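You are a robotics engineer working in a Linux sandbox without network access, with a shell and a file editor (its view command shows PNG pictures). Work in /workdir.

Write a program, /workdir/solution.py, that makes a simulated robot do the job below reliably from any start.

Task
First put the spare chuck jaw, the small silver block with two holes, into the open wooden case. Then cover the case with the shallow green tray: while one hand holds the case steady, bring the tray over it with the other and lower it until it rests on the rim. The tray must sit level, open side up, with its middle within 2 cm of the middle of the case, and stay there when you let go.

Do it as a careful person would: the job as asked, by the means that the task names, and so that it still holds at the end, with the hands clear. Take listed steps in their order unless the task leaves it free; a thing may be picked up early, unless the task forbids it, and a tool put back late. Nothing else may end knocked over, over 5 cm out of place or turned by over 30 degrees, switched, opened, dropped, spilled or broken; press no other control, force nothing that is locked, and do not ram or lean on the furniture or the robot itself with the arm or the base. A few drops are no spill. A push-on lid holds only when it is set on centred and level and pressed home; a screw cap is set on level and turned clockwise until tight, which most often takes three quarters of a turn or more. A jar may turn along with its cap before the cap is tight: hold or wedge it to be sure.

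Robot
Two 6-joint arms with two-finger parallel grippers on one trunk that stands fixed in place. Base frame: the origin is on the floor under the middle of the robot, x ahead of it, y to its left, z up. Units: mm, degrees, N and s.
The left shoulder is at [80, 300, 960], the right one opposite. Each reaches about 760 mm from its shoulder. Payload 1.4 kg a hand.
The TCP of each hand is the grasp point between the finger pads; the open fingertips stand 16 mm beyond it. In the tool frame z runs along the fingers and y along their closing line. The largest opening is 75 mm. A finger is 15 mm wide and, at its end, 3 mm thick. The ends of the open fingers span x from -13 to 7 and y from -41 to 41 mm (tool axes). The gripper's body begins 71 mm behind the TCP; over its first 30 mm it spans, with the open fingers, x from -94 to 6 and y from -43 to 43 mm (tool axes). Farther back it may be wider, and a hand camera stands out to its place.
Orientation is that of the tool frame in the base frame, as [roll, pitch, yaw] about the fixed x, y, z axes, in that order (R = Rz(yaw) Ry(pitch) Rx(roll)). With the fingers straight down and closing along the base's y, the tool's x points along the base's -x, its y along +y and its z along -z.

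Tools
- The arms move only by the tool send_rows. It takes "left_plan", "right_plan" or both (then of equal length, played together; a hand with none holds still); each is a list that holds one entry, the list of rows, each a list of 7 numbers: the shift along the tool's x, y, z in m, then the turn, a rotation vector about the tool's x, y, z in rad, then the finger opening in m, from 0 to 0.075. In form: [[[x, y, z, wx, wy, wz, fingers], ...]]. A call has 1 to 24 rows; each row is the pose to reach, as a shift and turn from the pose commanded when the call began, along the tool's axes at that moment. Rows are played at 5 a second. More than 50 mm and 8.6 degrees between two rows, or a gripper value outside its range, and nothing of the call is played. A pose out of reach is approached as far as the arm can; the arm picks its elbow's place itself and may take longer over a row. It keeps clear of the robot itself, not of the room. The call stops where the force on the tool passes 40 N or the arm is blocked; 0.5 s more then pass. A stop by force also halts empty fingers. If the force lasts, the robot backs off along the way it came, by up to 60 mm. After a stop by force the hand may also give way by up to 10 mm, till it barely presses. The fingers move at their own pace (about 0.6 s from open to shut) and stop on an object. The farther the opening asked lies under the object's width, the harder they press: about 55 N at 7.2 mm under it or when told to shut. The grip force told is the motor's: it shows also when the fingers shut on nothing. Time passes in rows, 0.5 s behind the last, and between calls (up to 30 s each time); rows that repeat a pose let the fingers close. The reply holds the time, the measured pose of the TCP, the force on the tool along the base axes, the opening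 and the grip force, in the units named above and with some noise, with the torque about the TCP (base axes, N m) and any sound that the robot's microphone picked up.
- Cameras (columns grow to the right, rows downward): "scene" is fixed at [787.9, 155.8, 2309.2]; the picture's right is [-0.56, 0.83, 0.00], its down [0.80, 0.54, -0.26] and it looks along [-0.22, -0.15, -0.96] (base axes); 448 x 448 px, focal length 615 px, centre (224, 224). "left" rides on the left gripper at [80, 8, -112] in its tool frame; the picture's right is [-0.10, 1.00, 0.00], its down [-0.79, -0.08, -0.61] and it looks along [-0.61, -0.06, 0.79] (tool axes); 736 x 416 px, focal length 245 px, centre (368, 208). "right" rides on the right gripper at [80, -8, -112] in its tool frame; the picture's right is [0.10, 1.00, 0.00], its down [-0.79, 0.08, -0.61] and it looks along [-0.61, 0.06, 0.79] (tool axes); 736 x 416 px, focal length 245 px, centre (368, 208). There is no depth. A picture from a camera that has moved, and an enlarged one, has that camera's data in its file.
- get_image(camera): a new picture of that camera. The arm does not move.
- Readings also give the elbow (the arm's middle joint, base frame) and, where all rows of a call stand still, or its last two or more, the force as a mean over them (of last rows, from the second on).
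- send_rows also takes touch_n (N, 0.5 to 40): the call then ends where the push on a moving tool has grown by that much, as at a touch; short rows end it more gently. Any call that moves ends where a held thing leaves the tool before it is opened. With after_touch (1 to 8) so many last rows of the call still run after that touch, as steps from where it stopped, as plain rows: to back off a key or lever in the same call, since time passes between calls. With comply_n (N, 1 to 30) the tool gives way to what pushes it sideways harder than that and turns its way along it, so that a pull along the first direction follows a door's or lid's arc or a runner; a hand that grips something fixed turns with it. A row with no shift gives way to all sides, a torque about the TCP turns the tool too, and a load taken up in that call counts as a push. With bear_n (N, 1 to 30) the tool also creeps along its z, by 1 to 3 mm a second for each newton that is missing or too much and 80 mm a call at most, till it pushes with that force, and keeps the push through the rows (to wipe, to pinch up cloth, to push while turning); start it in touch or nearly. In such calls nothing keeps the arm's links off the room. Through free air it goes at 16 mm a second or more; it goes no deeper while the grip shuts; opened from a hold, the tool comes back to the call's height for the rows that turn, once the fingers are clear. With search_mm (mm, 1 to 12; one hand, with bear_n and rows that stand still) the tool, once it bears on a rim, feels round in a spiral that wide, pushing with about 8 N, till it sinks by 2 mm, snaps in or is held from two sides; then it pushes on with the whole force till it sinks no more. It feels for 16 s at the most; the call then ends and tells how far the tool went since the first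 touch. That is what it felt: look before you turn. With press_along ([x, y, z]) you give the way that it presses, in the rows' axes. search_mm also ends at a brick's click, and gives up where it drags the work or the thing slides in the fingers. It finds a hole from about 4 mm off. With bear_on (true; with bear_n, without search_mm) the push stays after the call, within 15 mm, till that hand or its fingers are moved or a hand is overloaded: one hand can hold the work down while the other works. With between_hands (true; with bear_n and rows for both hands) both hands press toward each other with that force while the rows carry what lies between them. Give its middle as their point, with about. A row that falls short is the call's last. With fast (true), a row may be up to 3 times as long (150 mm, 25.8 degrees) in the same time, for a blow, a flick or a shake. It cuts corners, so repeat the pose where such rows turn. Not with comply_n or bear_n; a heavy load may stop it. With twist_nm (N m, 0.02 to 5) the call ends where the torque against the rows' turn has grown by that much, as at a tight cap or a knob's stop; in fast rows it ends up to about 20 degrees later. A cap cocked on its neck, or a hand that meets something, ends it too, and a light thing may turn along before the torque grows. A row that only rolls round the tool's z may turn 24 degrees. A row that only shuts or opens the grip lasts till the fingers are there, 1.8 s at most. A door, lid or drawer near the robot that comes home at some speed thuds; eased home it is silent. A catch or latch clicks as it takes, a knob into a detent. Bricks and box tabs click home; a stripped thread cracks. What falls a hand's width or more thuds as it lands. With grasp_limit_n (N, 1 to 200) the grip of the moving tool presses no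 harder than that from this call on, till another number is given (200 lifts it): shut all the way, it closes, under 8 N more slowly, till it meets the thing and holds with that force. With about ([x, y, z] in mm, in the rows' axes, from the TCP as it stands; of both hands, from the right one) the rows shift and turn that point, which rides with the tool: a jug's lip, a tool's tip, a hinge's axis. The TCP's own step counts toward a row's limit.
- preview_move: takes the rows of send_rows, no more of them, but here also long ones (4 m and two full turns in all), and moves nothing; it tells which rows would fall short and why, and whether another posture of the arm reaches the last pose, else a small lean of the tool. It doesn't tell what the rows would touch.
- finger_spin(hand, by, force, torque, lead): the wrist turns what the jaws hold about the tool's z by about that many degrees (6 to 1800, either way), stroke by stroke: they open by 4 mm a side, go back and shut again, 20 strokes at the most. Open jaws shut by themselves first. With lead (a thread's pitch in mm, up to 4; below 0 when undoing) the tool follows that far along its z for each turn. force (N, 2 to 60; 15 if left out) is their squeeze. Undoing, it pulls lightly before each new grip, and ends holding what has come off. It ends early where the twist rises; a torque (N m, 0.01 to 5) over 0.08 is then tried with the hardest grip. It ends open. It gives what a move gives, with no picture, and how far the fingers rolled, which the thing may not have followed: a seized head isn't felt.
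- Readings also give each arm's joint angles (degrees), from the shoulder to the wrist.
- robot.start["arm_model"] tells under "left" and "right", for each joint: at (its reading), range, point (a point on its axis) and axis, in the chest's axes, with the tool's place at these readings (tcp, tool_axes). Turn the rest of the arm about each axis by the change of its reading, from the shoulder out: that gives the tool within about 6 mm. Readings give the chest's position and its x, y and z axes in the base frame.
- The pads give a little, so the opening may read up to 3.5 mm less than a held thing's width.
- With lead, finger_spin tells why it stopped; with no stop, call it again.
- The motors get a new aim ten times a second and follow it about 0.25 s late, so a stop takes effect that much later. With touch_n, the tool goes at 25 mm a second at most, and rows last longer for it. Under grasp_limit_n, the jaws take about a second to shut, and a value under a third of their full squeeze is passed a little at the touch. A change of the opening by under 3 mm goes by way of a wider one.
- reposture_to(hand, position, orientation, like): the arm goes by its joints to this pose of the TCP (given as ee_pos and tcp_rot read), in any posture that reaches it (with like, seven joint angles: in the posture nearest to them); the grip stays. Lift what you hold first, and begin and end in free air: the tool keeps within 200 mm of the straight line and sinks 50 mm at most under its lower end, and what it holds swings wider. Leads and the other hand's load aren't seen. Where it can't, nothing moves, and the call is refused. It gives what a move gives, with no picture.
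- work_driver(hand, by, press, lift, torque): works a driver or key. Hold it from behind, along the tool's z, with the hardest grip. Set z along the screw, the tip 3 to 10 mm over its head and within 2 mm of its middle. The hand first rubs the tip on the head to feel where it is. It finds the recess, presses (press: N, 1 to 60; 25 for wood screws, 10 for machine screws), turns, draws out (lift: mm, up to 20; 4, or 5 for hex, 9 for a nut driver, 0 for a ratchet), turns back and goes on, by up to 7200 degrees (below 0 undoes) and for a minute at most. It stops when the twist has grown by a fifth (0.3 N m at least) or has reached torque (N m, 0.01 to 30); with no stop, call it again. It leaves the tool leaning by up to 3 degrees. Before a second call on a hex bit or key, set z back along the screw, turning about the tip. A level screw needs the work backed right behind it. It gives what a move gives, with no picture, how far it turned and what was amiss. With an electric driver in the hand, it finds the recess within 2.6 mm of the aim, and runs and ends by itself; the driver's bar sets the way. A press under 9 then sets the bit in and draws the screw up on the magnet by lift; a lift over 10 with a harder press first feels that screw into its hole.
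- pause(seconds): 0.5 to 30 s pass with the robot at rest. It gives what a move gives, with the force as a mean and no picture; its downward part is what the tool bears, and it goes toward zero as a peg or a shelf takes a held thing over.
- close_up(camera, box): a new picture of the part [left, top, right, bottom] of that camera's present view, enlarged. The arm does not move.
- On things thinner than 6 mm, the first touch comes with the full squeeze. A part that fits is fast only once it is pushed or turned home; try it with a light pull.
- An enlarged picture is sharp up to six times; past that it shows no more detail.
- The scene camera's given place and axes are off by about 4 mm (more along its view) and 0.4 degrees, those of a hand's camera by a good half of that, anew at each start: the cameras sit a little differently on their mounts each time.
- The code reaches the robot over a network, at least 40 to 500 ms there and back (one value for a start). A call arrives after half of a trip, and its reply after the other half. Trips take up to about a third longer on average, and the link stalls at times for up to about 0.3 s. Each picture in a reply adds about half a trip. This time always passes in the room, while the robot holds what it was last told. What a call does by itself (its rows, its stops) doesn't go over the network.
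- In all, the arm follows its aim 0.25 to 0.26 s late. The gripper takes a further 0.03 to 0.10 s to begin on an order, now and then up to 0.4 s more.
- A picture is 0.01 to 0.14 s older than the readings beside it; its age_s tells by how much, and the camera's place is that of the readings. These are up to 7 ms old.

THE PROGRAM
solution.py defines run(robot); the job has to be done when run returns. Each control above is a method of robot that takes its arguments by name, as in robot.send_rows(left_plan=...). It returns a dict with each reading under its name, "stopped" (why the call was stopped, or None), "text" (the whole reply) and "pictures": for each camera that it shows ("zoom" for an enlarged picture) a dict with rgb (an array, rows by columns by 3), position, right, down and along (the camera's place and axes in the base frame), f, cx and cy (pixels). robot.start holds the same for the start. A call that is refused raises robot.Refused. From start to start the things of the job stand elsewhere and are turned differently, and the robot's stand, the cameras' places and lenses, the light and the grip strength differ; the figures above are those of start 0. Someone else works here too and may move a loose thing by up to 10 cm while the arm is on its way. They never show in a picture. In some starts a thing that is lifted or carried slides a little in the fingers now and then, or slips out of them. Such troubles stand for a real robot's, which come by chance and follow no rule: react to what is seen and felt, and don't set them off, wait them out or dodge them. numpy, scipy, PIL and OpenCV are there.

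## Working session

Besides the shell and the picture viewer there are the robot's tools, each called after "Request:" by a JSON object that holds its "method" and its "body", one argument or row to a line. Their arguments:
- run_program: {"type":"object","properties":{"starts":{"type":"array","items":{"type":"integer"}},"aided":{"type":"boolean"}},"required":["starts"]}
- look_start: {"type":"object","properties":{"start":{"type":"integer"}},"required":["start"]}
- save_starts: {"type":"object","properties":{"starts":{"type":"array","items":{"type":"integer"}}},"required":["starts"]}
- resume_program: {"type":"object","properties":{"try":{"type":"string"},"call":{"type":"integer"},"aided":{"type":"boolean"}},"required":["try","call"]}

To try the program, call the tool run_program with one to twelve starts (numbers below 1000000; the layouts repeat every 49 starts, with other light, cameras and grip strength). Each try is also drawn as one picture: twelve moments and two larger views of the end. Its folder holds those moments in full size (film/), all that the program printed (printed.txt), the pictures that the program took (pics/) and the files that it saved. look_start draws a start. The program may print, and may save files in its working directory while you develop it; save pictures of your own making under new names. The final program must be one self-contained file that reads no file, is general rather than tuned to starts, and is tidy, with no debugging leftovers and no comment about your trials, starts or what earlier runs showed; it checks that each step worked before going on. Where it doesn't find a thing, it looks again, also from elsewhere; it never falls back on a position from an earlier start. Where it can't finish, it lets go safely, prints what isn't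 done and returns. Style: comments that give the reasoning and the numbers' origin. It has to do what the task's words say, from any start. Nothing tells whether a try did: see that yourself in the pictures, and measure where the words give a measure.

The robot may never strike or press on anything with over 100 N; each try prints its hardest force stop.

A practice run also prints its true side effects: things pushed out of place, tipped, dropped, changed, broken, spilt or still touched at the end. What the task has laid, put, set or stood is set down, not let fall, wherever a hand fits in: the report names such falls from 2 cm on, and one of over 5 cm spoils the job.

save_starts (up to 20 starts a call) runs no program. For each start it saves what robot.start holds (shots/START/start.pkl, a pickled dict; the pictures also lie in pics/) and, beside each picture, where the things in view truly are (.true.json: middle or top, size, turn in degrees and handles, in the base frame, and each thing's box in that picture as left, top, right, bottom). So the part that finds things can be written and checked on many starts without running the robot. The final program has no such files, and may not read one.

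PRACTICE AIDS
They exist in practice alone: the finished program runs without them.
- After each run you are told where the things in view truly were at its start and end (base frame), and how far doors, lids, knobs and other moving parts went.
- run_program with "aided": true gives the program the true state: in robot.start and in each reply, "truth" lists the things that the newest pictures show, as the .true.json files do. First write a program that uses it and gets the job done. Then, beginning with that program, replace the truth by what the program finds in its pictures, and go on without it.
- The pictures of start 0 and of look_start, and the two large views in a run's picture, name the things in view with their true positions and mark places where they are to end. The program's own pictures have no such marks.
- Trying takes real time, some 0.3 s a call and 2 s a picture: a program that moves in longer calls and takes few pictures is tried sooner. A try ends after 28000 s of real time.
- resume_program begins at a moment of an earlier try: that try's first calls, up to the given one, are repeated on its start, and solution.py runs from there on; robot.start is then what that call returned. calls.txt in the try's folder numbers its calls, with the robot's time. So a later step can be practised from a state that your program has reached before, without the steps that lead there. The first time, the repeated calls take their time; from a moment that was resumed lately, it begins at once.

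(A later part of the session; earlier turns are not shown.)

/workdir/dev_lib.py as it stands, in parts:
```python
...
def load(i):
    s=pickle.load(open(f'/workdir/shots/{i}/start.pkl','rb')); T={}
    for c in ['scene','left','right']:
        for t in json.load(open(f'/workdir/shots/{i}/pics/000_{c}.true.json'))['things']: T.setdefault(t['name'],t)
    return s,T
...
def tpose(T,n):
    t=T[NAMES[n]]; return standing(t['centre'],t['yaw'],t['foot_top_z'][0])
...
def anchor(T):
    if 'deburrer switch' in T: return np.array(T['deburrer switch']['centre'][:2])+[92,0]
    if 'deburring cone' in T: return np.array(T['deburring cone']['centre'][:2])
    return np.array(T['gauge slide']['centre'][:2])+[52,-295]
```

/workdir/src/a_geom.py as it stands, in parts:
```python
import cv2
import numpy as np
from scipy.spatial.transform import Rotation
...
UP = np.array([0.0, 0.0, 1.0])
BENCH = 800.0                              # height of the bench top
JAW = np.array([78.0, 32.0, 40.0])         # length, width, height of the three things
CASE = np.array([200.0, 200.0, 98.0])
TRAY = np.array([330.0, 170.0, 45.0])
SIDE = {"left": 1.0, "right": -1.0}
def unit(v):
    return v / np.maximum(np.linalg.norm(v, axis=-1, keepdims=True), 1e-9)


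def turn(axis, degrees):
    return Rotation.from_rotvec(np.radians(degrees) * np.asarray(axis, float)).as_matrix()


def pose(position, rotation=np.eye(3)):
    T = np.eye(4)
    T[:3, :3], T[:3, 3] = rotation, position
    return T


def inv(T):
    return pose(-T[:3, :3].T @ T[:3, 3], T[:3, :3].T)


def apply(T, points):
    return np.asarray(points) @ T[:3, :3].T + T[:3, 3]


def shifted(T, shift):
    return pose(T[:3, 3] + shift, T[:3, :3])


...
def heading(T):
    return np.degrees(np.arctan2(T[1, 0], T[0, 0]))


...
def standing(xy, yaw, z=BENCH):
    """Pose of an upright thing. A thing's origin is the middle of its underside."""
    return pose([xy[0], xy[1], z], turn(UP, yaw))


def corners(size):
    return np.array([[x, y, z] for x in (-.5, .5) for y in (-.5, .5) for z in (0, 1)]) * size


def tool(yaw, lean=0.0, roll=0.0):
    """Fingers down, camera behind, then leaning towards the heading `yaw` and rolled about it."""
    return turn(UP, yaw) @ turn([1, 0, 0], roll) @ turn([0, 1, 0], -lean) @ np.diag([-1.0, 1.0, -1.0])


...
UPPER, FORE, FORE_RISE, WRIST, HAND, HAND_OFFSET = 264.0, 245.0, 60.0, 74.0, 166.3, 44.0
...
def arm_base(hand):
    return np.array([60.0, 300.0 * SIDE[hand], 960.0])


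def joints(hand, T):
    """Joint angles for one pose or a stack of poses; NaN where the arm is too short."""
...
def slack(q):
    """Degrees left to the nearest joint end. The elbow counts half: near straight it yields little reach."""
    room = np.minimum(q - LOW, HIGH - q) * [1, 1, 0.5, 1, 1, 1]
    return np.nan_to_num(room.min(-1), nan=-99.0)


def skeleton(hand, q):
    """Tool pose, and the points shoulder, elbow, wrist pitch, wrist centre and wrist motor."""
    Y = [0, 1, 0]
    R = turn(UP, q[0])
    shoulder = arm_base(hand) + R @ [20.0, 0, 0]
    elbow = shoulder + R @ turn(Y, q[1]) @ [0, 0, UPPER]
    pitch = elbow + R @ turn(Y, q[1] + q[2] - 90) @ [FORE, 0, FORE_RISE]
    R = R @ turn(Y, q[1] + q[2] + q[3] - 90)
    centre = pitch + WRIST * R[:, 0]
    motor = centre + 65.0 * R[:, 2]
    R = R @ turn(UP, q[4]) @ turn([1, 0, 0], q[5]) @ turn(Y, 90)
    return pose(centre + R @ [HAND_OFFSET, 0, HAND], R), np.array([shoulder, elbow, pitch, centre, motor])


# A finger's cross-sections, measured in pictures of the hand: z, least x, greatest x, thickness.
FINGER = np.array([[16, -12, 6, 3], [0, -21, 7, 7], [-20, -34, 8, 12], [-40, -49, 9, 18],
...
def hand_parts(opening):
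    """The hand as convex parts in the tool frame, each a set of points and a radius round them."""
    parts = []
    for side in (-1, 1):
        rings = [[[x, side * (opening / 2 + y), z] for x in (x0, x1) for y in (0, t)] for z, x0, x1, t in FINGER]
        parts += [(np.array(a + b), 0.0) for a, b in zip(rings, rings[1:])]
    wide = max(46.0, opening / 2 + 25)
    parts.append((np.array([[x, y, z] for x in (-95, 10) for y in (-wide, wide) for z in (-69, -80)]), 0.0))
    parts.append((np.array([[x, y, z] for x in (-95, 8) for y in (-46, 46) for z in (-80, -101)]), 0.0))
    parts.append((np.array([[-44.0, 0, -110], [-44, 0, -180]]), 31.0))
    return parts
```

View /workdir/pics/a.png

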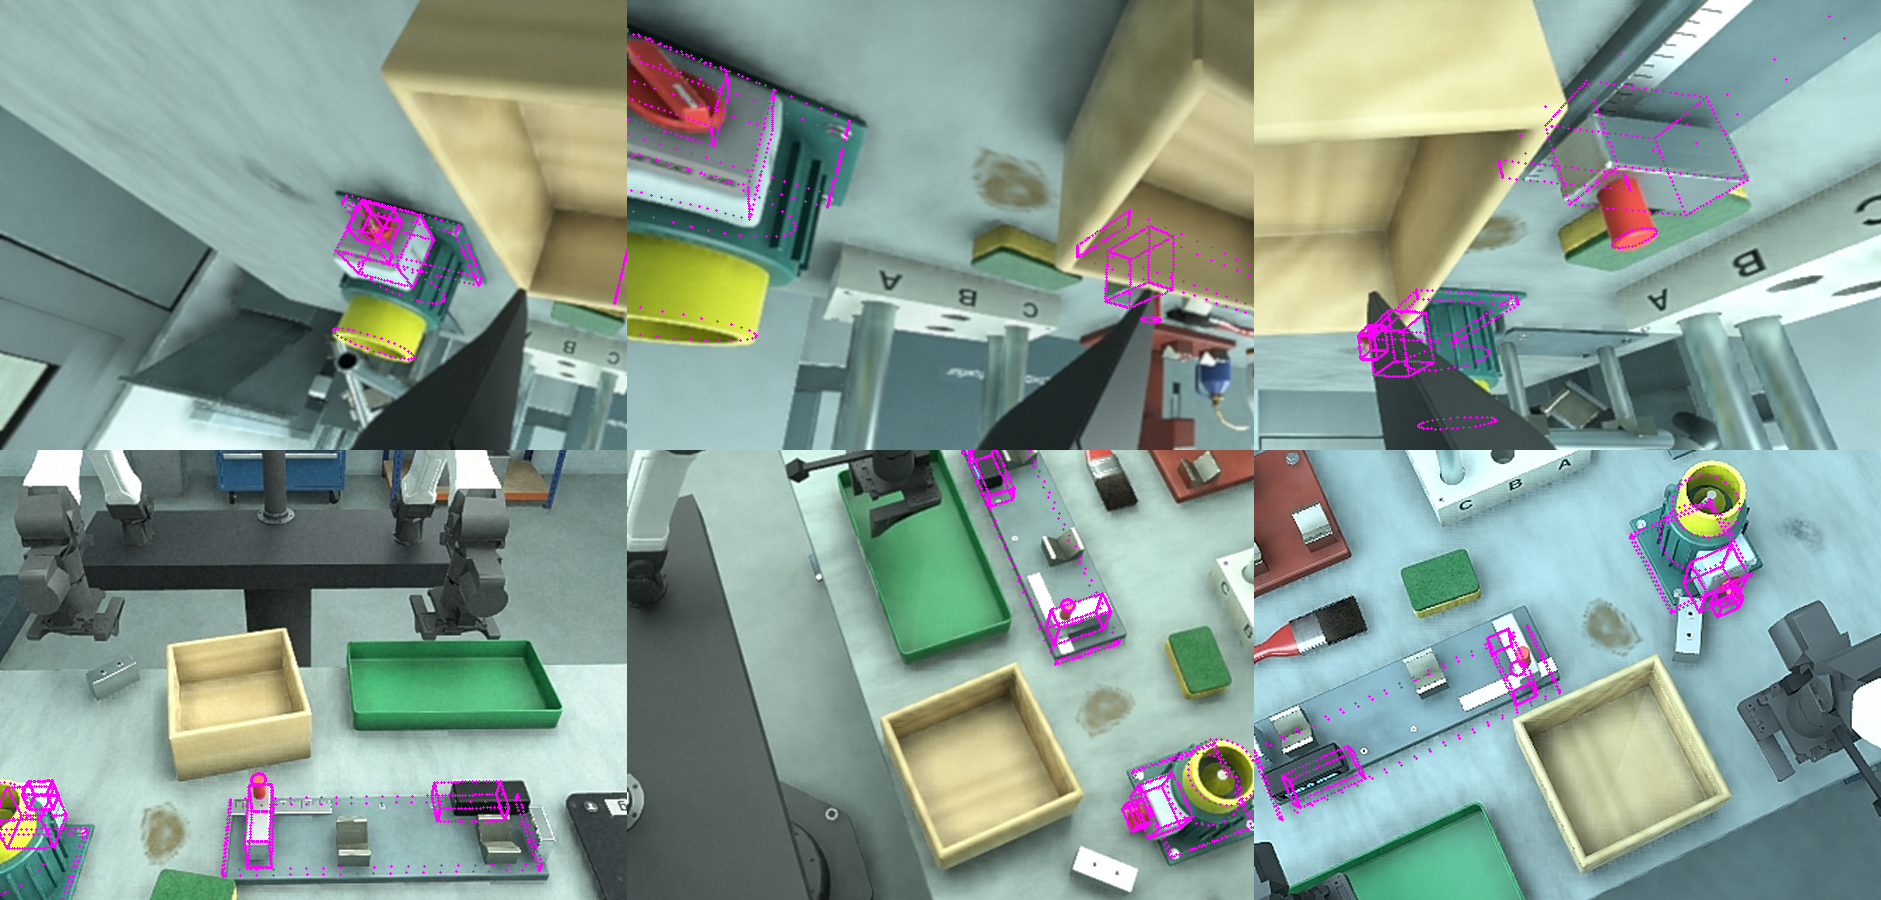

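```bash
cd /workdir; python3 - <<'E'
s=open('src/a_geom.py').read()
a=s.index('def skeleton('); b=s.index("# A finger's cross")
s=s[:a]+'''def arm_points(hand, q):
    """Shoulder, elbow, wrist pitch joint, wrist centre and the wrist's outer motor, for a stack of angles."""
    swing, shoulder, elbow, wrist = np.moveaxis(np.radians(q[..., :4, None]), -2, 0)
    out = np.cos(swing) * [1, 0, 0] + np.sin(swing) * [0, 1, 0]
    points = [arm_base(hand) + 20.0 * out]
    for angle, ahead, above in ((shoulder, 0, UPPER), (shoulder + elbow - np.pi / 2, FORE, FORE_RISE),
                                (shoulder + elbow + wrist - np.pi / 2, WRIST, 0),
                                (shoulder + elbow + wrist - np.pi / 2, 0, 65.0)):
        cos, sin = np.cos(angle), np.sin(angle)
        points.append(points[-1] + (ahead * cos + above * sin) * out + (above * cos - ahead * sin) * UP)
    return np.stack(points, -2)


def tool_pose(hand, q):
    R = Rotation.from_euler("ZYZ", [q[0], q[1] + q[2] + q[3] - 90, q[4]], degrees=True).as_matrix()
    R = R @ turn([1, 0, 0], q[5]) @ turn([0, 1, 0], 90)
    return pose(arm_points(hand, q)[3] + R @ [HAND_OFFSET, 0, HAND], R)


'''+s[b:]
s=s.replace('''    parts.append((np.array([[-44.0, 0, -110], [-44, 0, -180]]), 31.0))
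    return parts
''','''    parts.append((np.array([[-44.0, 0, -110], [-44, 0, -180]]), 31.0))
    return parts


def camera_parts(hand):
    """The hand camera and its stalk."""
    camera = np.array([[87.0, 8 * SIDE[hand], -120]])
    return [(camera, 17.0), (np.vstack([camera, [-20, 0, -120]]), 5.0)]


LINK_RADII = (45.0, 42.0, 40.0, 36.0)      # upper arm, forearm, wrist, wrist motor


def spread_along(ends, spacing):
    return np.linspace(ends[0], ends[-1], 2 + int(np.linalg.norm(ends[-1] - ends[0]) / spacing))


@functools.lru_cache(None)
def hand_balls(hand, opening):
    """The hand as balls (x, y, z, radius) in the tool frame; the fingers are given by points on their edges."""
    balls = []
    for points, radius in hand_parts(opening) + camera_parts(hand):
        if radius:
            dots = spread_along(points, 15.0)
        else:
            # The eight points of a part are ordered like the bits of their index, so edges differ in one bit.
            thin = np.ptp(points[:, 1]) < 40
            pairs = [(i, i | bit) for i in range(8) for bit in ((4, 2) if thin else (4, 2, 1)) if not i & bit]
            dots = np.vstack([spread_along(points[list(pair)], 11.0 if thin else 24.0) for pair in pairs])
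        balls.append(np.column_stack([dots, np.full(len(dots), radius)]))
    return np.unique(np.vstack(balls).round(1), axis=0)


def placed(T, balls):
    """Balls carried by one pose or a stack of poses."""
    centres = balls[:, :3] @ np.swapaxes(T[..., :3, :3], -1, -2) + T[..., None, :3, 3]
    return np.concatenate([centres, np.broadcast_to(balls[:, 3:], centres.shape[:-1] + (1,))], -1)


def arm_balls(hand, T, opening):
    """The hand and the arm from the elbow on, as balls in the base frame."""
    points = arm_points(hand, np.nan_to_num(joints(hand, T)))
    balls = [placed(T, hand_balls(hand, opening))]
    for link, count in ((1, 7), (2, 2), (3, 3)):
        centres = np.linspace(points[..., link, :], points[..., link + 1, :], count, axis=-2)
        balls.append(np.concatenate([centres, np.full(centres.shape[:-1] + (1,), LINK_RADII[link])], -1))
    return np.concatenate(balls, -2)


def box_balls(size, spacing):
    """Points on the edges of a thing."""
    ends = corners(size)
    dots = np.vstack([spread_along(ends[[i, i | bit]], spacing) for i in range(8) for bit in (1, 2, 4) if not i & bit])
    return np.column_stack([dots, np.zeros(len(dots))])


def between(a, b):
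    """Least distance between a set of balls, or a stack of such sets, and one other set."""
    squares = (a[..., None, :3] ** 2).sum(-1) + (b[:, :3] ** 2).sum(-1) - 2 * a[..., :3] @ b[:, :3].T
    return (np.sqrt(np.maximum(squares, 0)) - a[..., 3:] - b[:, 3]).min((-1, -2))
''').replace('import cv2\n','import functools\nimport itertools\n\nimport cv2\n')
open('src/a_geom.py','w').write(s)
E
cat > src/c_plan.py <<'E'


# ---------------------------------------------------------------- what is in the way

CASE_WALL, CASE_FLOOR, TRAY_WALL, TRAY_FLOOR = 11.0, 11.0, 3.0, 3.0    # thicknesses, from close-ups
RIM = BENCH + CASE[2]


class Block:
    """An upright prism with a rounded rectangle for its foot, solid or just a wall round that foot."""

    def __init__(self, T, size, top, wall=0.0, rounding=0.0):
        self.T = standing(T[:2, 3], heading(T), 0.0)
        self.half, self.top, self.wall, self.rounding = np.array(size[:2]) / 2, top, wall, rounding

    def distance(self, balls):
        local = apply(inv(self.T), balls[..., :3])
        over = abs(local[..., :2]) - self.half + self.rounding
        x, y = over[..., 0], over[..., 1]
        flat = np.hypot(np.maximum(x, 0), np.maximum(y, 0)) + np.minimum(np.maximum(x, y), 0) - self.rounding
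        if self.wall:
            flat = abs(flat + self.wall / 2) - self.wall / 2
        above = local[..., 2] - self.top
        inside = np.minimum(np.maximum(flat, above), 0)
        return np.hypot(np.maximum(flat, 0), np.maximum(above, 0)) + inside - balls[..., 3]


def clearance(balls, blocks):
    return np.min([block.distance(balls).min(-1) for block in blocks], 0)


def case_walls(case):
    return Block(case, CASE, RIM, CASE_WALL)


def solid(T, size, more=0.0):
    return Block(T, size, T[2, 3] + size[2] + more, rounding=9.0 if size is TRAY else 0.0)


# The machines are bolted down, so they keep their places relative to the deburrer's axis.
# Each is x, y, length in x, length in y, top, rounding, as measured in pictures.
MACHINES = ((0, 0, 104, 104, 942, 52),         # deburrer
            (0, 0, 130, 130, 814, 0),          # its foot
            (-58, 0, 50, 64, 876, 0),          # its switch box
            (-94, 0, 28, 36, 860, 0),          # its switch
            (-75, 295, 20, 20, 893, 10),       # the length gauge's knob
            (-50, 295, 84, 32, 862, 0),        # its slide
            (-48, 455, 106, 410, 816, 0),      # its plate
            (-78, 590, 46, 110, 848, 0),       # its display
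            (10, 800, 174, 224, 822, 0),       # parts scale
            (330, 300, 420, 1500, 1300, 0),    # tube rack, press and all else at the back
            (-300, -680, 1200, 400, 1500, 0))  # the lathe's control panel to the right
ROBOT_BEAM = Block(np.eye(4), (220, 770), 925)
BENCH_TOP = Block(np.eye(4), (5000, 5000), BENCH)


def machine_blocks(axis):
    return [Block(standing(axis + (x, y), 0), (dx, dy), top, rounding=r)
            for x, y, dx, dy, top, r in MACHINES] + [ROBOT_BEAM]


# ---------------------------------------------------------------- choosing grasps

# Openings of the fingers: round the jaw, to let go of it, round a wall of the case, round the tray's wall.
JAW_OPEN, JAW_LOOSE, CASE_OPEN, TRAY_OPEN = 64.0, 46.0, 34.0, 34.0
CASE_LOOSE, TRAY_LOOSE = 24.0, 20.0
OVER_RIM = 30.0        # height at which things are carried over the case's rim
GOOD_SLACK = 12.0      # the motors' readings are off by up to 5 degrees, so this much is wanted from a joint's end


def grade(*shares):
    """Merit of a choice from its margins, each as a share of the wanted one: the worst counts most."""
    shares = np.minimum(np.broadcast_arrays(*shares), 1.0)
    return shares.min(0) + 0.1 * shares.mean(0)


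def raised(T, by):
    T = np.array(T)
    T[..., 2, 3] += by
    return T


def reach(hand, T, *heights):
    """Joint margin, as a share of the wanted one, at a pose and at these heights over it."""
    return np.min([slack(joints(hand, raised(T, h))) for h in (0,) + heights], 0) / GOOD_SLACK


def room(hand, T, opening, blocks, *heights):
    """Clearance of the arm at a pose and at these heights over it."""
    return np.min([clearance(arm_balls(hand, raised(T, h), opening), blocks) for h in (0,) + heights], 0)


def jaw_grasps(size):
    """Grasps across the jaw's width, in its frame, and what each costs in merit.
    A hand rolled sideways tips the jaw as it shuts, which is kept for where nothing else reaches."""
    choices = list(itertools.product((0, 180), (-15, 0, 10, 20, 30, 37, 44), (0, -9, 9, -18, 18), (0, -12, 12)))
    height = max(22.0, size[2] - 16)
    grasps = np.array([pose([x * (size[0] > 60), 0, height], tool(yaw, lean, roll)) for yaw, lean, roll, x in choices])
    _, lean, roll, x = abs(np.array(choices).T)
    return grasps, lean / 500 + roll / 45 + x / 150


def plan_jaw_place(hand, held, size, case, blocks):
    """Where in the case to stand the jaw, given the hand's pose in the jaw's frame: merit and the jaw's pose."""
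    choices = np.array(list(itertools.product(range(0, 360, 15), (0, -18, 18, -36, 36), (0, -18, 18, -36, 36))))
    places = np.array([case @ standing((x, y), yaw, CASE_FLOOR) for yaw, x, y in choices])
    over = CASE[2] - CASE_FLOOR + OVER_RIM
    margin = reach(hand, places @ held, over)
    fit = margin > max(0.1, min(margin.max(), 1.0) - 0.5)
    if not fit.any():
        return -1.0, None
    places, margin, choices = places[fit], margin[fit], choices[fit]
    walls = [case_walls(case)]
    free = np.minimum(room(hand, places @ held, JAW_LOOSE, walls + blocks, 35),
                      clearance(placed(places, box_balls(size, 80.0)), walls))
    merit = grade(margin, free / 22) - np.hypot(choices[:, 1], choices[:, 2]) / 2000
    return merit.max(), places[merit.argmax()]


def plan_jaw(jaw, size, case, blocks, hands=("right", "left")):
    """The best hand and grasp for the jaw, such that it can also be stood in the case."""
    grasps, cost = jaw_grasps(size)
    around = blocks + [solid(case, CASE)]
    choices = []
    for hand in hands:
        T = jaw @ grasps
        merit = grade(reach(hand, T, 55), room(hand, T, JAW_OPEN, around, 30) / 18,
                      room(hand, T, JAW_OPEN, [BENCH_TOP]) / 3) - cost
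        choices += [(m, hand, k) for k, m in enumerate(merit) if m + cost[k] > 0.2]
    best = (-9.0, None, None)
    for merit, hand, k in sorted(choices, reverse=True)[:40]:
        if merit <= best[0]:
            break
        held = pose(grasps[k][:3, 3], unrolled(grasps[k]))
        merit = min(merit, plan_jaw_place(hand, held, size, case, blocks)[0] - cost[k])
        if merit > best[0]:
            best = (merit, hand, grasps[k])
    return best


def unrolled(grasp):
    """A grasp's rotation once the pads have turned the thing flat between them."""
    R = grasp[:3, :3]
    y = np.array([0.0, np.sign(R[1, 1]), 0.0])
    return Rotation.align_vectors([y], [R[:, 1]])[0].as_matrix() @ R


def tray_grasps():
    """Pinches on the middle of a long wall, where the tray's weight is nearest and cannot swing it between
    the pads. The hand leans along the wall for reach; the fingertips stay 8 mm over the tray's floor."""
    choices = list(itertools.product((-1, 1), (0, 180), (-10, 0, 10, 20, 28, 36)))
    return np.array([pose([0, side * (TRAY[1] / 2 - 2.5), 27.0], tool(yaw, lean)) for side, yaw, lean in choices])


def case_holds():
    """Pinches on a wall of the case, near a corner, which is where a tray laid askew leaves room."""
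    choices = itertools.product((0, 90, 180, 270), (-64, -56, -46, 46, 56, 64), (0, 180), (-30, -15, 0, 12, 24, 36, 46))
    return np.array([standing((0, 0), wall, 0) @ pose([along, (CASE[1] - CASE_WALL) / 2, CASE[2] - 4], tool(yaw, lean))
                     for wall, along, yaw, lean in choices])


def plan_cover(tray, case, blocks, carrier="left", grasp=None):
    """Choose together the grasp on the tray, the tray's final heading and the other hand's hold on the case.
    Gives the merit, the grasp in the tray's frame, the tray's final pose and the hold in the case's frame."""
    holder = "right" if carrier == "left" else "left"
    if grasp is None:
        grasps = tray_grasps()
        T = tray @ grasps
        pick = grade(reach(carrier, T, 50), room(carrier, T, TRAY_OPEN, blocks + [solid(case, CASE)]) / 15,
                     clearance(placed(T, camera_balls(carrier)), [solid(tray, TRAY)]) / 10)
    else:
        grasps, pick = grasp[None], np.array([1.1])
    covers = np.array([standing(case[:2, 3], yaw, RIM) for yaw in range(0, 360, 5)])
    T = covers[:, None] @ grasps
    # The gauge's knob ends just under the rim; the tray may pass over it, but rather not.
    under = clearance(placed(covers, tray_balls()), blocks)
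    carry = np.minimum(grade(reach(carrier, T, OVER_RIM), np.minimum(0.5 + under / 30, under / 4)[:, None]), pick)

    holds = case_holds()
    holds = holds[reach(holder, case @ holds, 45) > 0.2]
    if len(holds) == 0:
        return -9.0, None, None, None
    hands = arm_balls(holder, case @ holds, CASE_LOOSE)
    hold = grade(reach(holder, case @ holds, 45), clearance(hands, blocks) / 15,
                 other_walls(holder, holds) / 8)
    beside = np.array([solid(cover, TRAY, OVER_RIM + 10).distance(hands).min(-1) for cover in covers[:36]] * 2)
    steady = np.minimum(grade(beside / 20), hold)

    merit = np.minimum(carry[:, :, None], steady[:, None, :]) + 0.1 * (carry[:, :, None] + steady[:, None, :])
    best = (-9.0, None, None, None)
    for index in np.argsort(-merit, axis=None)[:600]:
        c, g, h = np.unravel_index(index, merit.shape)
        if merit[c, g, h] <= best[0]:
            break
        apart = between(arm_balls(carrier, T[c, g], TRAY_LOOSE)[::3], hands[h, ::3])
        total = merit[c, g, h] - max(0.0, 1 - apart / 60)
        if total > best[0]:
            best = (total, grasps[g], covers[c], holds[h])
    return best


def camera_balls(hand):
    centre, radius = camera_parts(hand)[0]
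    return np.append(centre, radius)[None]


@functools.lru_cache(None)
def tray_balls():
    """The tray's edges and its underside."""
    x, y = np.meshgrid(np.linspace(-150, 150, 16), np.linspace(-70, 70, 8))
    return np.vstack([box_balls(TRAY, 20.0), np.stack([x, y, 0 * x, 0 * x], -1).reshape(-1, 4)])


def other_walls(hand, holds):
    """Clearance of the hand from the walls of the case that it does not pinch, and of its camera from all."""
    balls = placed(holds, hand_balls(hand, CASE_OPEN))
    free = np.full(len(holds), 99.0)
    for yaw in (0, 90, 180, 270):
        wall = standing((0, 0), yaw, 0) @ pose([0, (CASE[1] - CASE_WALL) / 2, 0])
        block = Block(wall, (CASE[0], CASE_WALL), CASE[2])
        pinched = abs((inv(wall) @ holds)[:, 1, 3]) < 1
        free = np.minimum(free, np.where(pinched, block.distance(placed(holds, camera_balls(hand))).min(-1),
                                         block.distance(balls).min(-1)))
    return free
E
cat > dev_t8.py <<'E'
from dev_lib import *
import time
print(len(hand_balls('left',30.)))
def lean(G): return np.degrees(np.arctan2(-(G[:2,2]@unit(G[:2,0])),-G[2,2]))
for i in range(49):
    s,T=load(i); B=machine_blocks(anchor(T)); jaw,case,tray=[tpose(T,n) for n in ('jaw','case','tray')]
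    t0=time.time(); m,h,g=plan_jaw(jaw,JAW,case,B+[solid(tray,TRAY)]); t1=time.time()
    o=f'{i:2d} jaw {m:.2f} '
    if h: o+=f'{h[0]} lean {lean(g):3.0f} roll {np.degrees(np.arcsin(g[2,1])):3.0f} x {g[0,3]:3.0f}'
    m,g,c,hd=plan_cover(tray,case,B); o+=f' | cover {m:.2f} '
    if g is not None:
        o+=f"{'near' if (tray@g)[0,3]<tray[0,3] else 'far '} lean {lean(g):3.0f} turn {(heading(c)-heading(tray)+180)%360-180:4.0f} rel {(heading(c)-heading(case))%90:3.0f} hold {hd[:2,3]} lean {lean(hd):3.0f} slk {reach('left',tray@g,50)*12:3.0f} {reach('left',c@g,30)*12:3.0f} {reach('right',case@hd,45)*12:3.0f} beside {solid(c,TRAY,40).distance(arm_balls('right',case@hd,CASE_LOOSE)).min():.0f} under {clearance(placed(c,tray_balls()),B):.0f} apart {between(arm_balls('left',c@g,20.),arm_balls('right',case@hd,24.)):.0f}"
    print(o,f'{t1-t0:.1f}s {time.time()-t1:.1f}s')
E
python3 dev_t8.py
```

```text
295
 0 jaw 0.67 r lean  30 roll   0 x  12 | cover 0.02 near lean  28 turn  -95 rel  62 hold [ 64.  -94.5] lean -15 slk  17  19  15 beside 0 under 17 apart 85 1.4s 0.2s
 1 jaw 1.05 r lean  20 roll   0 x   0 | cover -0.01 near lean  28 turn  -55 rel  56 hold [ 94.5 -64. ] lean  46 slk  15  11  31 beside -2 under 18 apart 84 0.5s 0.1s
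 2 jaw 0.94 r lean  30 roll   0 x   0 | cover -0.14 near lean  36 turn -120 rel  66 hold [ 64.  -94.5] lean -15 slk  19   6   5 beside -3 under 22 apart 79 1.0s 0.1s
 3 jaw 0.15 r lean  -0 roll   0 x -12 | cover 0.02 far  lean  36 turn   55 rel  56 hold [94.5 64. ] lean -15 slk  25  29  20 beside 2 under 22 apart 91 0.7s 0.2s
 4 jaw 0.51 l lean  10 roll   9 x   0 | cover -0.00 near lean  36 turn -145 rel  43 hold [64.  94.5] lean  46 slk  37  26  33 beside -2 under 41 apart 96 1.4s 0.1s
 5 jaw 0.71 r lean  -0 roll   9 x -12 | cover 0.02 far  lean  28 turn   60 rel  56 hold [94.5 64. ] lean -15 slk  12  18  25 beside 2 under 48 apart 91 0.6s 0.2s
 6 jaw 0.45 r lean  30 roll   9 x   0 | cover -0.03 near lean  36 turn -145 rel  35 hold [94.5 64. ] lean  46 slk  18  34  34 beside -2 under 8 apart 104 1.3s 0.1s
 7 jaw 1.05 r lean  20 roll   0 x   0 | cover -0.00 near lean  36 turn -175 rel  50 hold [-64.   94.5] lean  46 slk  27  15  28 beside -2 under 87 apart 88 0.3s 0.1s
 8 jaw 1.05 r lean  20 roll   0 x   0 | cover 0.00 near lean  28 turn -150 rel  48 hold [-94.5  64. ] lean -15 slk  17  16   7 beside -1 under 71 apart 91 0.3s 0.1s
 9 jaw 0.41 l lean  36 roll   9 x   0 | cover -0.00 near lean  28 turn -120 rel  47 hold [-94.5 -64. ] lean  46 slk  19  33  30 beside -2 under 45 apart 105 0.8s 0.1s
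10 jaw 0.98 r lean  20 roll   0 x -12 | cover -0.00 near lean  36 turn -145 rel  45 hold [-64.  -94.5] lean  46 slk  23  21  26 beside -2 under 17 apart 105 0.7s 0.1s
11 jaw 1.05 r lean  20 roll   0 x   0 | cover -9.00  0.4s 0.1s
12 jaw 1.05 l lean  20 roll   0 x   0 | cover -0.00 near lean  20 turn -145 rel  44 hold [-64.   94.5] lean  46 slk  22  17  34 beside -2 under 30 apart 105 0.5s 0.1s
13 jaw 0.99 r lean  20 roll   0 x   0 | cover 0.02 near lean  36 turn -125 rel  49 hold [-94.5 -64. ] lean -15 slk  14  16  18 beside 1 under 53 apart 98 0.6s 0.1s
14 jaw 1.05 r lean  20 roll   0 x   0 | cover -0.00 near lean -10 turn  -60 rel  49 hold [-94.5  64. ] lean  46 slk  19  14  33 beside -2 under 26 apart 84 0.6s 0.1s
15 jaw 0.70 r lean  30 roll   0 x -12 | cover 0.01 far  lean  36 turn   65 rel  64 hold [94.5 64. ] lean -15 slk  14  33   8 beside -2 under 80 apart 82 1.1s 0.1s
16 jaw 0.96 r lean  20 roll   0 x  12 | cover -0.00 near lean  36 turn -120 rel  41 hold [-94.5  64. ] lean  46 slk  14  27  29 beside -2 under 21 apart 104 0.7s 0.1s
17 jaw 1.05 r lean  20 roll   0 x   0 | cover -0.00 near lean  36 turn -135 rel  39 hold [-64.  -94.5] lean  46 slk  21  34  24 beside -2 under 51 apart 104 0.3s 0.1s
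18 jaw 0.94 r lean  30 roll   0 x   0 | cover -0.00 near lean  20 turn  -45 rel  55 hold [64.  94.5] lean  46 slk  39  21  14 beside -2 under 39 apart 93 0.7s 0.1s
19 jaw 0.46 r lean  37 roll   0 x  12 | cover 0.02 far  lean  10 turn   65 rel  43 hold [ 64.  -94.5] lean -15 slk  13  15  16 beside -0 under 30 apart 108 0.4s 0.1s
20 jaw 1.05 r lean  20 roll   0 x   0 | cover -0.00 near lean  36 turn -175 rel  47 hold [-94.5 -64. ] lean  46 slk  24  26  33 beside -2 under 73 apart 89 0.6s 0.1s
21 jaw 0.39 r lean  36 roll   9 x   0 | cover -0.00 near lean  36 turn -135 rel  49 hold [-94.5  64. ] lean  46 slk  24  16  26 beside -2 under 74 apart 105 0.8s 0.1s
22 jaw 1.05 r lean  20 roll   0 x   0 | cover 0.02 near lean  28 turn -115 rel  53 hold [-94.5 -64. ] lean -15 slk  17  14  22 beside 2 under 22 apart 94 0.4s 0.1s
23 jaw 0.36 r lean  30 roll  -9 x  12 | cover -0.00 near lean  28 turn -120 rel  48 hold [ 64.  -94.5] lean  46 slk  24  37  31 beside -2 under 33 apart 104 0.5s 0.1s
24 jaw 0.98 r lean  20 roll   0 x -12 | cover 0.02 far  lean  36 turn   65 rel  58 hold [94.5 64. ] lean -15 slk  28  32  25 beside 2 under 22 apart 89 1.1s 0.2s
25 jaw 0.94 r lean  30 roll   0 x   0 | cover -0.00 near lean  36 turn -145 rel  35 hold [94.5 64. ] lean  46 slk  20  30  34 beside -2 under 70 apart 104 0.9s 0.1s
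26 jaw 1.05 l lean  20 roll   0 x   0 | cover -0.00 near lean  20 turn -145 rel  47 hold [64.  94.5] lean  46 slk  34  17  37 beside -2 under 56 apart 84 0.5s 0.1s
27 jaw 1.05 r lean  20 roll   0 x   0 | cover 0.02 far  lean  20 turn   75 rel  46 hold [ 64.  -94.5] lean -15 slk  16  23  14 beside 1 under 24 apart 102 0.4s 0.2s
28 jaw 0.15 r lean  37 roll   0 x   0 | cover -0.04 near lean  10 turn -130 rel  54 hold [-94.5  64. ] lean  46 slk  35  14  28 beside -2 under 5 apart 74 1.2s 0.1s
29 jaw 0.61 l lean  37 roll   0 x   0 | cover -0.04 near lean  36 turn -110 rel  57 hold [-94.5 -64. ] lean -15 slk  21  37   5 beside 2 under 5 apart 90 4.1s 0.1s
30 jaw -0.00 r lean  36 roll  -9 x  12 | cover 0.02 near lean  20 turn -150 rel  47 hold [ 94.5 -64. ] lean -15 slk  28  17  14 beside -0 under 59 apart 70 0.3s 0.1s
31 jaw 0.94 r lean  30 roll   0 x   0 | cover -9.00  0.9s 0.1s
32 jaw 1.05 r lean  20 roll   0 x   0 | cover -0.00 far  lean  20 turn   95 rel  41 hold [-64.  -94.5] lean  46 slk  15  27  37 beside -2 under 26 apart 104 0.4s 0.1s
33 jaw 1.00 l lean  10 roll   0 x -12 | cover -0.00 near lean  20 turn -125 rel  46 hold [-94.5  64. ] lean  46 slk  33  28  38 beside -2 under 21 apart 105 1.7s 0.1s
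34 jaw -0.12 r lean  43 roll  -9 x -12 | cover -0.00 near lean  28 turn -145 rel  44 hold [94.5 64. ] lean  46 slk  26  17  37 beside -2 under 51 apart 105 0.4s 0.1s
35 jaw 0.94 r lean  30 roll   0 x   0 | cover -0.00 near lean  20 turn -145 rel  35 hold [-64.   94.5] lean  46 slk  34  17  32 beside -2 under 82 apart 104 1.1s 0.1s
36 jaw 0.46 l lean  37 roll   0 x -12 | cover -0.04 near lean  36 turn -125 rel  55 hold [64.  94.5] lean  46 slk  36  24  26 beside -2 under 5 apart 104 1.3s 0.1s
37 jaw 0.16 r lean  36 roll   9 x   0 | cover -0.00 near lean  36 turn -140 rel  43 hold [-64.  -94.5] lean  46 slk  15  14  25 beside -2 under 76 apart 104 0.6s 0.1s
38 jaw 0.64 r lean  30 roll   0 x   0 | cover 0.02 near lean  36 turn -155 rel  35 hold [-94.5  64. ] lean -15 slk  21  37  13 beside 2 under 89 apart 82 1.6s 0.1s
39 jaw 0.97 r lean  20 roll   0 x  12 | cover 0.02 near lean  36 turn -115 rel  53 hold [ 64.  -94.5] lean -15 slk  16  15  15 beside 2 under 26 apart 95 0.6s 0.1s
40 jaw 1.05 r lean  20 roll   0 x   0 | cover 0.00 near lean  36 turn  -60 rel  44 hold [-64.  -94.5] lean -15 slk  25  13   7 beside 1 under 32 apart 89 0.6s 0.2s
41 jaw 0.60 r lean  37 roll   0 x   0 | cover -0.00 near lean  28 turn -135 rel  43 hold [-64.  -94.5] lean  46 slk  31  30  37 beside -2 under 42 apart 105 1.8s 0.1s
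42 jaw 0.94 r lean  30 roll   0 x   0 | cover -0.00 near lean  28 turn  -30 rel  52 hold [-94.5  64. ] lean  46 slk  22  18   5 beside -2 under 86 apart 81 0.8s 0.1s
43 jaw 0.67 r lean  30 roll   0 x   0 | cover 0.01 near lean  36 turn -115 rel  45 hold [94.5 64. ] lean -15 slk  27  27   8 beside 0 under 15 apart 102 1.5s 0.1s
44 jaw -0.05 r lean  20 roll   9 x -12 | cover 0.02 far  lean  36 turn   60 rel  60 hold [-94.5 -64. ] lean -15 slk  17  15  19 beside 2 under 36 apart 86 0.4s 0.1s
45 jaw 0.44 r lean  30 roll  -9 x   0 | cover -0.00 near lean  20 turn -145 rel  34 hold [ 64.  -94.5] lean  46 slk  30  17  32 beside -2 under 60 apart 104 0.4s 0.1s
46 jaw 1.05 r lean  20 roll   0 x   0 | cover -0.00 near lean  36 turn -120 rel  48 hold [-94.5 -64. ] lean -15 slk  32  25  20 beside 1 under 10 apart 99 0.4s 0.1s
47 jaw -0.31 r lean  44 roll   0 x   0 | cover -0.04 near lean  36 turn -135 rel  45 hold [64.  94.5] lean  46 slk  24  17  27 beside -2 under 5 apart 105 0.7s 0.1s
48 jaw 0.74 r lean  10 roll   0 x   0 | cover 0.02 near lean  28 turn -125 rel  46 hold [-94.5 -64. ] lean -15 slk  21  22  19 beside 1 under 97 apart 101 0.6s 0.1s
```

```bash
cd /workdir; python3 - <<'E'
s=open('src/c_plan.py').read()
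a=s.index('def jaw_grasps('); b=s.index('def camera_balls(')
s=s[:a]+'''def jaw_grasps(size, twists=(0,)):
    """Grasps across the jaw's width, in its frame: the hand as it comes, the hand as it then holds the jaw,
    and the cost in merit. A hand that comes twisted turns the jaw square as it shuts, which helps the reach."""
    choices = list(itertools.product((0, 180), (-15, 0, 10, 20, 28, 35, 42), (0, -12, 12), twists))
    at = [[x * (size[0] > 60), 0, size[2] - 14 + max(lean - 28, 0) * 0.3] for _, lean, x, _ in choices]
    coming = np.array([pose(p, tool(yaw + twist, lean)) for p, (yaw, lean, _, twist) in zip(at, choices)])
    holding = np.array([pose(p, tool(yaw, lean)) for p, (yaw, lean, _, _) in zip(at, choices)])
    _, lean, x, twist = abs(np.array(choices).T)
    return coming, holding, lean / 500 + x / 150 + twist / 80


def pick_merit(hand, T, blocks):
    """Merit of hand poses for taking the jaw off the bench or standing it there."""
    back = T @ pose([0, 0, -45])
    return grade(reach(hand, T, 20), reach(hand, back), room(hand, T, JAW_OPEN, blocks) / 16,
                 room(hand, back, JAW_OPEN, blocks) / 16)


def plan_jaw_place(hand, held, size, case, blocks):
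    """Where in the case to stand the jaw, given the hand's pose in the jaw's frame: merit and the jaw's pose."""
    choices = np.array(list(itertools.product(range(0, 360, 15), (0, -16, 16, -32, 32), (0, -16, 16, -32, 32))))
    places = np.array([case @ standing((x, y), yaw, CASE_FLOOR) for yaw, x, y in choices])
    margin = reach(hand, places @ held, CASE[2] - CASE_FLOOR + OVER_RIM)
    fit = margin > max(0.1, min(margin.max(), 1.0) - 0.5)
    if not fit.any():
        return -1.0, None
    places, margin, choices = places[fit], margin[fit], choices[fit]
    walls = [case_walls(case)]
    free = np.minimum(room(hand, places @ held, JAW_LOOSE, walls + blocks),
                      clearance(placed(places, box_balls(size, 80.0)), walls))
    merit = grade(margin, free / 22) - np.hypot(choices[:, 1], choices[:, 2]) / 2000
    return merit.max(), places[merit.argmax()]


def plan_jaw(jaw, size, case, blocks):
    """How to get the jaw into the case: merit, hand, the grasp as the hand comes and as it holds, and a spot.
    The spot is None if one grasp does it. Else it is where to stand the jaw on the bench for a second grasp."""
    coming, holding, cost = jaw_grasps(size, (0, -13, 13, -26, 26))
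    around = blocks + [solid(case, CASE)]
    picks = sorted(((merit, hand, k) for hand in SIDE
                    for k, merit in enumerate(pick_merit(hand, jaw @ coming, around) - cost)), reverse=True)

    @functools.lru_cache(None)
    def place_merit(hand, k):
        return plan_jaw_place(hand, holding[k], size, case, blocks)[0]

    best = (-9.0, None, None, None, None)
    for merit, hand, k in picks[:120]:
        if merit <= best[0]:
            break
        merit = min(merit, place_merit(hand, k - k % 5) - cost[k])
        if merit > best[0]:
            best = (merit, hand, coming[k], holding[k], None)
    merit, hand, k = picks[0]
    if merit - 0.3 <= best[0]:
        return best
    second = jaw_grasps(size)[1][9]      # square, in the middle, leaning 20 degrees
    into, other = max((plan_jaw_place(h, second, size, case, blocks)[0], h) for h in SIDE)
    spots = np.array([standing(jaw[:2, 3] + (x, y), yaw) for x in range(-200, 1, 40)
                      for y in range(-200, 201, 40) for yaw in range(0, 360, 30)])
    spots = spots[(spots[:, 0, 3] > bench_edge(blocks) + 70) & (reach(other, spots @ second, 20) > 0.5)]
    if len(spots):
        good = np.min([pick_merit(hand, spots @ holding[k], around), pick_merit(other, spots @ second, around),
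                       clearance(placed(spots, box_balls(size, 80.0)), around) / 30], 0)
        good -= np.linalg.norm(spots[:, :2, 3] - jaw[:2, 3], axis=1) / 3000
        merit = min(merit, into, good.max()) - 0.3
        if merit > best[0]:
            best = (merit, hand, coming[k], holding[k], spots[good.argmax()])
    return best


def bench_edge(blocks):
    """The x of the bench's near edge, which is 380 mm in front of the deburrer's axis."""
    return blocks[0].T[0, 3] - 380


def tray_grasps():
    """Pinches on a long wall, and their cost. The middle is best, as the tray's weight cannot swing it between
    the pads there. For reach the hand leans along the wall, and if need be takes hold nearer its own end."""
    choices = list(itertools.product((-1, 1), (0, 180), (-10, 0, 10, 20, 28, 35), (0, 25, 50, 75)))
    grasps = [pose([0, side * (TRAY[1] / 2 - 2.5), 27.0], tool(yaw, lean)) for side, yaw, lean, _ in choices]
    grasps = [shifted(G, -back * turn(UP, yaw)[:, 0]) for G, (_, yaw, _, back) in zip(grasps, choices)]
    return np.array(grasps), np.array([back / 150 + abs(lean) / 700 for _, _, lean, back in choices])


def case_holds():
    """Pinches on a wall of the case next to a corner: a tray laid askew leaves that corner free.
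    The hand leans out over the corner, so that the fingers' thick parts stay away from the tray.
    The fingertips reach 17 mm under the rim, and the fingers clear the next wall's rim by 6 mm."""
    holds = []
    for wall, end, lean in itertools.product((0, 90, 180, 270), (-1, 1), (36, 44, 52)):
        cos, tan = np.cos(np.radians(lean)), np.tan(np.radians(lean))
        tip = [end * (CASE[0] / 2 - CASE_WALL - 17 * tan - 6 / cos), (CASE[1] - CASE_WALL) / 2, CASE[2] - 17]
        holds.append(standing((0, 0), wall, 0) @ pose(tip, tool(90 + 90 * end, lean)) @ pose([-6, 0, -16]))
    return np.array(holds)


def plan_cover(tray, case, blocks, grasp=None):
    """Choose together the left hand's grasp on the tray (unless it has one), the tray's final heading and the
    right hand's hold on the case. Gives the merit, the grasp in the tray's frame, the tray's final pose
    and the hold in the case's frame."""
    if grasp is None:
        grasps, cost = tray_grasps()
        T = tray @ grasps
        pick = grade(reach("left", T, 50), room("left", T, TRAY_OPEN, blocks + [solid(case, CASE)]) / 15,
                     clearance(placed(T, camera_balls("left")), [solid(tray, TRAY)]) / 10)
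    else:
        grasps, cost, pick = grasp[None], 0.0, 1.1
    covers = np.array([standing(case[:2, 3], yaw, RIM) for yaw in range(0, 360, 5)])
    T = covers[:, None] @ grasps
    # The gauge's knob ends just under the rim; the tray may pass over it, but rather not.
    under = clearance(placed(covers, tray_balls()), blocks)
    carry = np.minimum(grade(reach("left", T, OVER_RIM), np.minimum(0.55 + under / 40, under / 4)[:, None]), pick) - cost

    holds = case_holds()
    hands = arm_balls("right", case @ holds, CASE_WALL)
    hold = grade(reach("right", case @ holds, 50), clearance(hands, blocks) / 20)
    beside = np.array([solid(cover, TRAY, 8).distance(hands).min(-1) for cover in covers[:36]] * 2)
    steady = np.minimum(grade(beside / 14), hold)

    merit = np.minimum(carry[:, :, None], steady[:, None, :]) + 0.1 * (carry[:, :, None] + steady[:, None, :])
    best = (-9.0, None, None, None)
    for index in np.argsort(-merit, axis=None)[:600]:
        c, g, h = np.unravel_index(index, merit.shape)
        if merit[c, g, h] <= best[0]:
            break
        apart = between(arm_balls("left", T[c, g], TRAY_LOOSE)[::3], hands[h, ::3])
        total = merit[c, g, h] - max(0.0, 1 - apart / 70)
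        if total > best[0]:
            best = (total, grasps[g], covers[c], holds[h])
    return best


'''+s[b:s.index('def other_walls(')].rstrip()+'\n'
s=s.replace('JAW_OPEN, JAW_LOOSE, CASE_OPEN, TRAY_OPEN = 64.0,','JAW_OPEN, JAW_LOOSE, CASE_OPEN, TRAY_OPEN = 58.0,')
open('src/c_plan.py','w').write(s)
E
cat > dev_t8.py <<'E'
from dev_lib import *
import time
def lean(G): return np.degrees(np.arctan2(-(G[:2,2]@unit(G[:2,0])),-G[2,2]))
for i in range(49):
    s,T=load(i); B=machine_blocks(anchor(T)); jaw,case,tray=[tpose(T,n) for n in ('jaw','case','tray')]
    t0=time.time(); m,h,g,g2,spot=plan_jaw(jaw,JAW,case,B+[solid(tray,TRAY)]); t1=time.time()
    o=f'{i:2d} jaw {m:.2f} '; m0=m
    if h: o+=f'{h[0]} lean {lean(g):3.0f} tw {gap(g,g2)[1]:3.0f} x {g[0,3]:3.0f} {"" if spot is None else spot[:2,3]}'
    m,g,c,hd=plan_cover(tray,case,B); o+=f' | cover {m:.2f} '
    if g is not None:
        o+=f"{'near' if (tray@g)[0,3]<tray[0,3] else 'far '} lean {lean(g):3.0f} off {abs(g[0,3]):.0f} turn {(heading(c)-heading(tray)+180)%360-180:4.0f} rel {(heading(c)-heading(case))%90:3.0f} hl {lean(hd):3.0f} slk {reach('left',tray@g,50)*12:3.0f} {reach('left',c@g,30)*12:3.0f} {reach('right',case@hd,45)*12:3.0f} bes {solid(c,TRAY,8).distance(arm_balls('right',case@hd,11.)).min():.0f} und {clearance(placed(c,tray_balls()),B):.0f} ap {between(arm_balls('left',c@g,20.),arm_balls('right',case@hd,24.)):.0f}"
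    if m0<0.7 or m<1.1 or i<3: print(o,f'{t1-t0:.1f}s')
E
python3 dev_t8.py
```

```text
 0 jaw 0.86 r lean  28 tw   0 x  12  | cover 1.07 near lean  28 off 0 turn -100 rel  57 hl  52 slk  17  18  20 bes 12 und 11 ap 112 0.6s
 1 jaw 1.05 r lean  20 tw   0 x   0  | cover 1.15 near lean  28 off 0 turn  -55 rel  56 hl  52 slk  15  11  35 bes 12 und 18 ap 92 0.4s
 2 jaw 1.02 r lean  28 tw   0 x   0  | cover 1.01 near lean  35 off 25 turn -125 rel  61 hl  52 slk  16  13  26 bes 11 und 22 ap 109 0.4s
 3 jaw 0.37 r lean  -0 tw  13 x -12  | cover 1.16 near lean  28 off 0 turn  -35 rel  56 hl  52 slk  20  13  19 bes 12 und 72 ap 103 0.7s
 4 jaw 0.68 l lean  28 tw  26 x   0  | cover 1.14 near lean  35 off 0 turn -155 rel  33 hl  52 slk  36  19  35 bes 12 und 60 ap 112 0.9s
 6 jaw 0.84 l lean  28 tw  13 x   0  | cover 1.04 near lean  20 off 0 turn -150 rel  30 hl  52 slk  23  17  31 bes 11 und 11 ap 110 0.5s
 7 jaw 1.05 r lean  20 tw   0 x   0  | cover 1.06 near lean  10 off 0 turn  -80 rel  55 hl  52 slk  34  18  26 bes 12 und 10 ap 112 0.2s
 9 jaw 0.45 r lean  20 tw  26 x  12  | cover 1.14 near lean  -0 off 0 turn  -20 rel  57 hl  52 slk  28  18  12 bes 12 und 64 ap 100 0.2s
11 jaw 1.05 r lean  20 tw   0 x   0  | cover 0.76 near lean  35 off 25 turn -115 rel  63 hl  52 slk  14   9  18 bes 10 und 48 ap 108 0.2s
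21 jaw 0.42 r lean  42 tw   0 x  12  | cover 1.13 near lean  35 off 0 turn -130 rel  54 hl  52 slk  24  18  23 bes 12 und 70 ap 112 0.2s
23 jaw 0.70 r lean  35 tw  13 x   0  | cover 1.14 near lean  10 off 0 turn -135 rel  33 hl  52 slk  30  14  29 bes 12 und 70 ap 111 0.4s
28 jaw 0.78 r lean  10 tw   0 x   0 [441. -91.] | cover 0.91 near lean  10 off 0 turn -130 rel  54 hl  52 slk  35  14  31 bes 12 und 5 ap 80 1.3s
29 jaw 0.86 l lean  28 tw  13 x   0  | cover 0.95 far  lean  20 off 0 turn   45 rel  32 hl  52 slk   9  18  37 bes 12 und 7 ap 111 2.0s
30 jaw 0.12 r lean  42 tw  13 x -12  | cover 1.14 near lean  20 off 0 turn -140 rel  57 hl  52 slk  28  22  26 bes 12 und 44 ap 79 0.4s
31 jaw 1.02 r lean  28 tw   0 x   0  | cover 0.31 near lean  35 off 25 turn  -95 rel  63 hl  52 slk   5   4  30 bes 10 und 19 ap 108 0.6s
34 jaw 0.34 r lean  42 tw  26 x   0 [464. -67.] | cover 1.16 near lean  35 off 0 turn -155 rel  34 hl  52 slk  24  18  33 bes 12 und 65 ap 112 1.0s
36 jaw 0.70 l lean  35 tw   0 x -12  | cover 0.89 near lean  28 off 0 turn -125 rel  55 hl  52 slk  33  13  31 bes 12 und 5 ap 103 0.6s
37 jaw 0.37 r lean  35 tw   0 x   0  | cover 1.11 near lean  35 off 0 turn -125 rel  58 hl  52 slk  16  21  22 bes 12 und 68 ap 111 0.3s
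40 jaw 1.05 r lean  20 tw   0 x   0  | cover 1.05 near lean  35 off 0 turn -135 rel  59 hl  52 slk  25  12  21 bes 11 und 11 ap 111 0.3s
43 jaw 0.86 r lean  35 tw   0 x   0  | cover 1.04 near lean  28 off 0 turn -115 rel  45 hl  44 slk  27  18  36 bes 11 und 15 ap 107 0.4s
44 jaw 0.41 r lean  35 tw  26 x   0  | cover 1.07 far  lean  35 off 25 turn   55 rel  55 hl  52 slk  14  19  18 bes 12 und 47 ap 112 0.2s
45 jaw 0.70 r lean  28 tw  26 x   0  | cover 1.16 near lean  20 off 0 turn -145 rel  34 hl  52 slk  30  17  29 bes 12 und 60 ap 112 0.3s
46 jaw 1.05 r lean  20 tw   0 x   0  | cover 1.01 near lean  28 off 0 turn -120 rel  48 hl  44 slk  32  14  27 bes 11 und 10 ap 106 0.2s
47 jaw 0.75 r lean  20 tw   0 x   0 [444. -62.] | cover 0.89 near lean  28 off 0 turn -125 rel  55 hl  52 slk  26  13  32 bes 12 und 5 ap 104 0.4s
```

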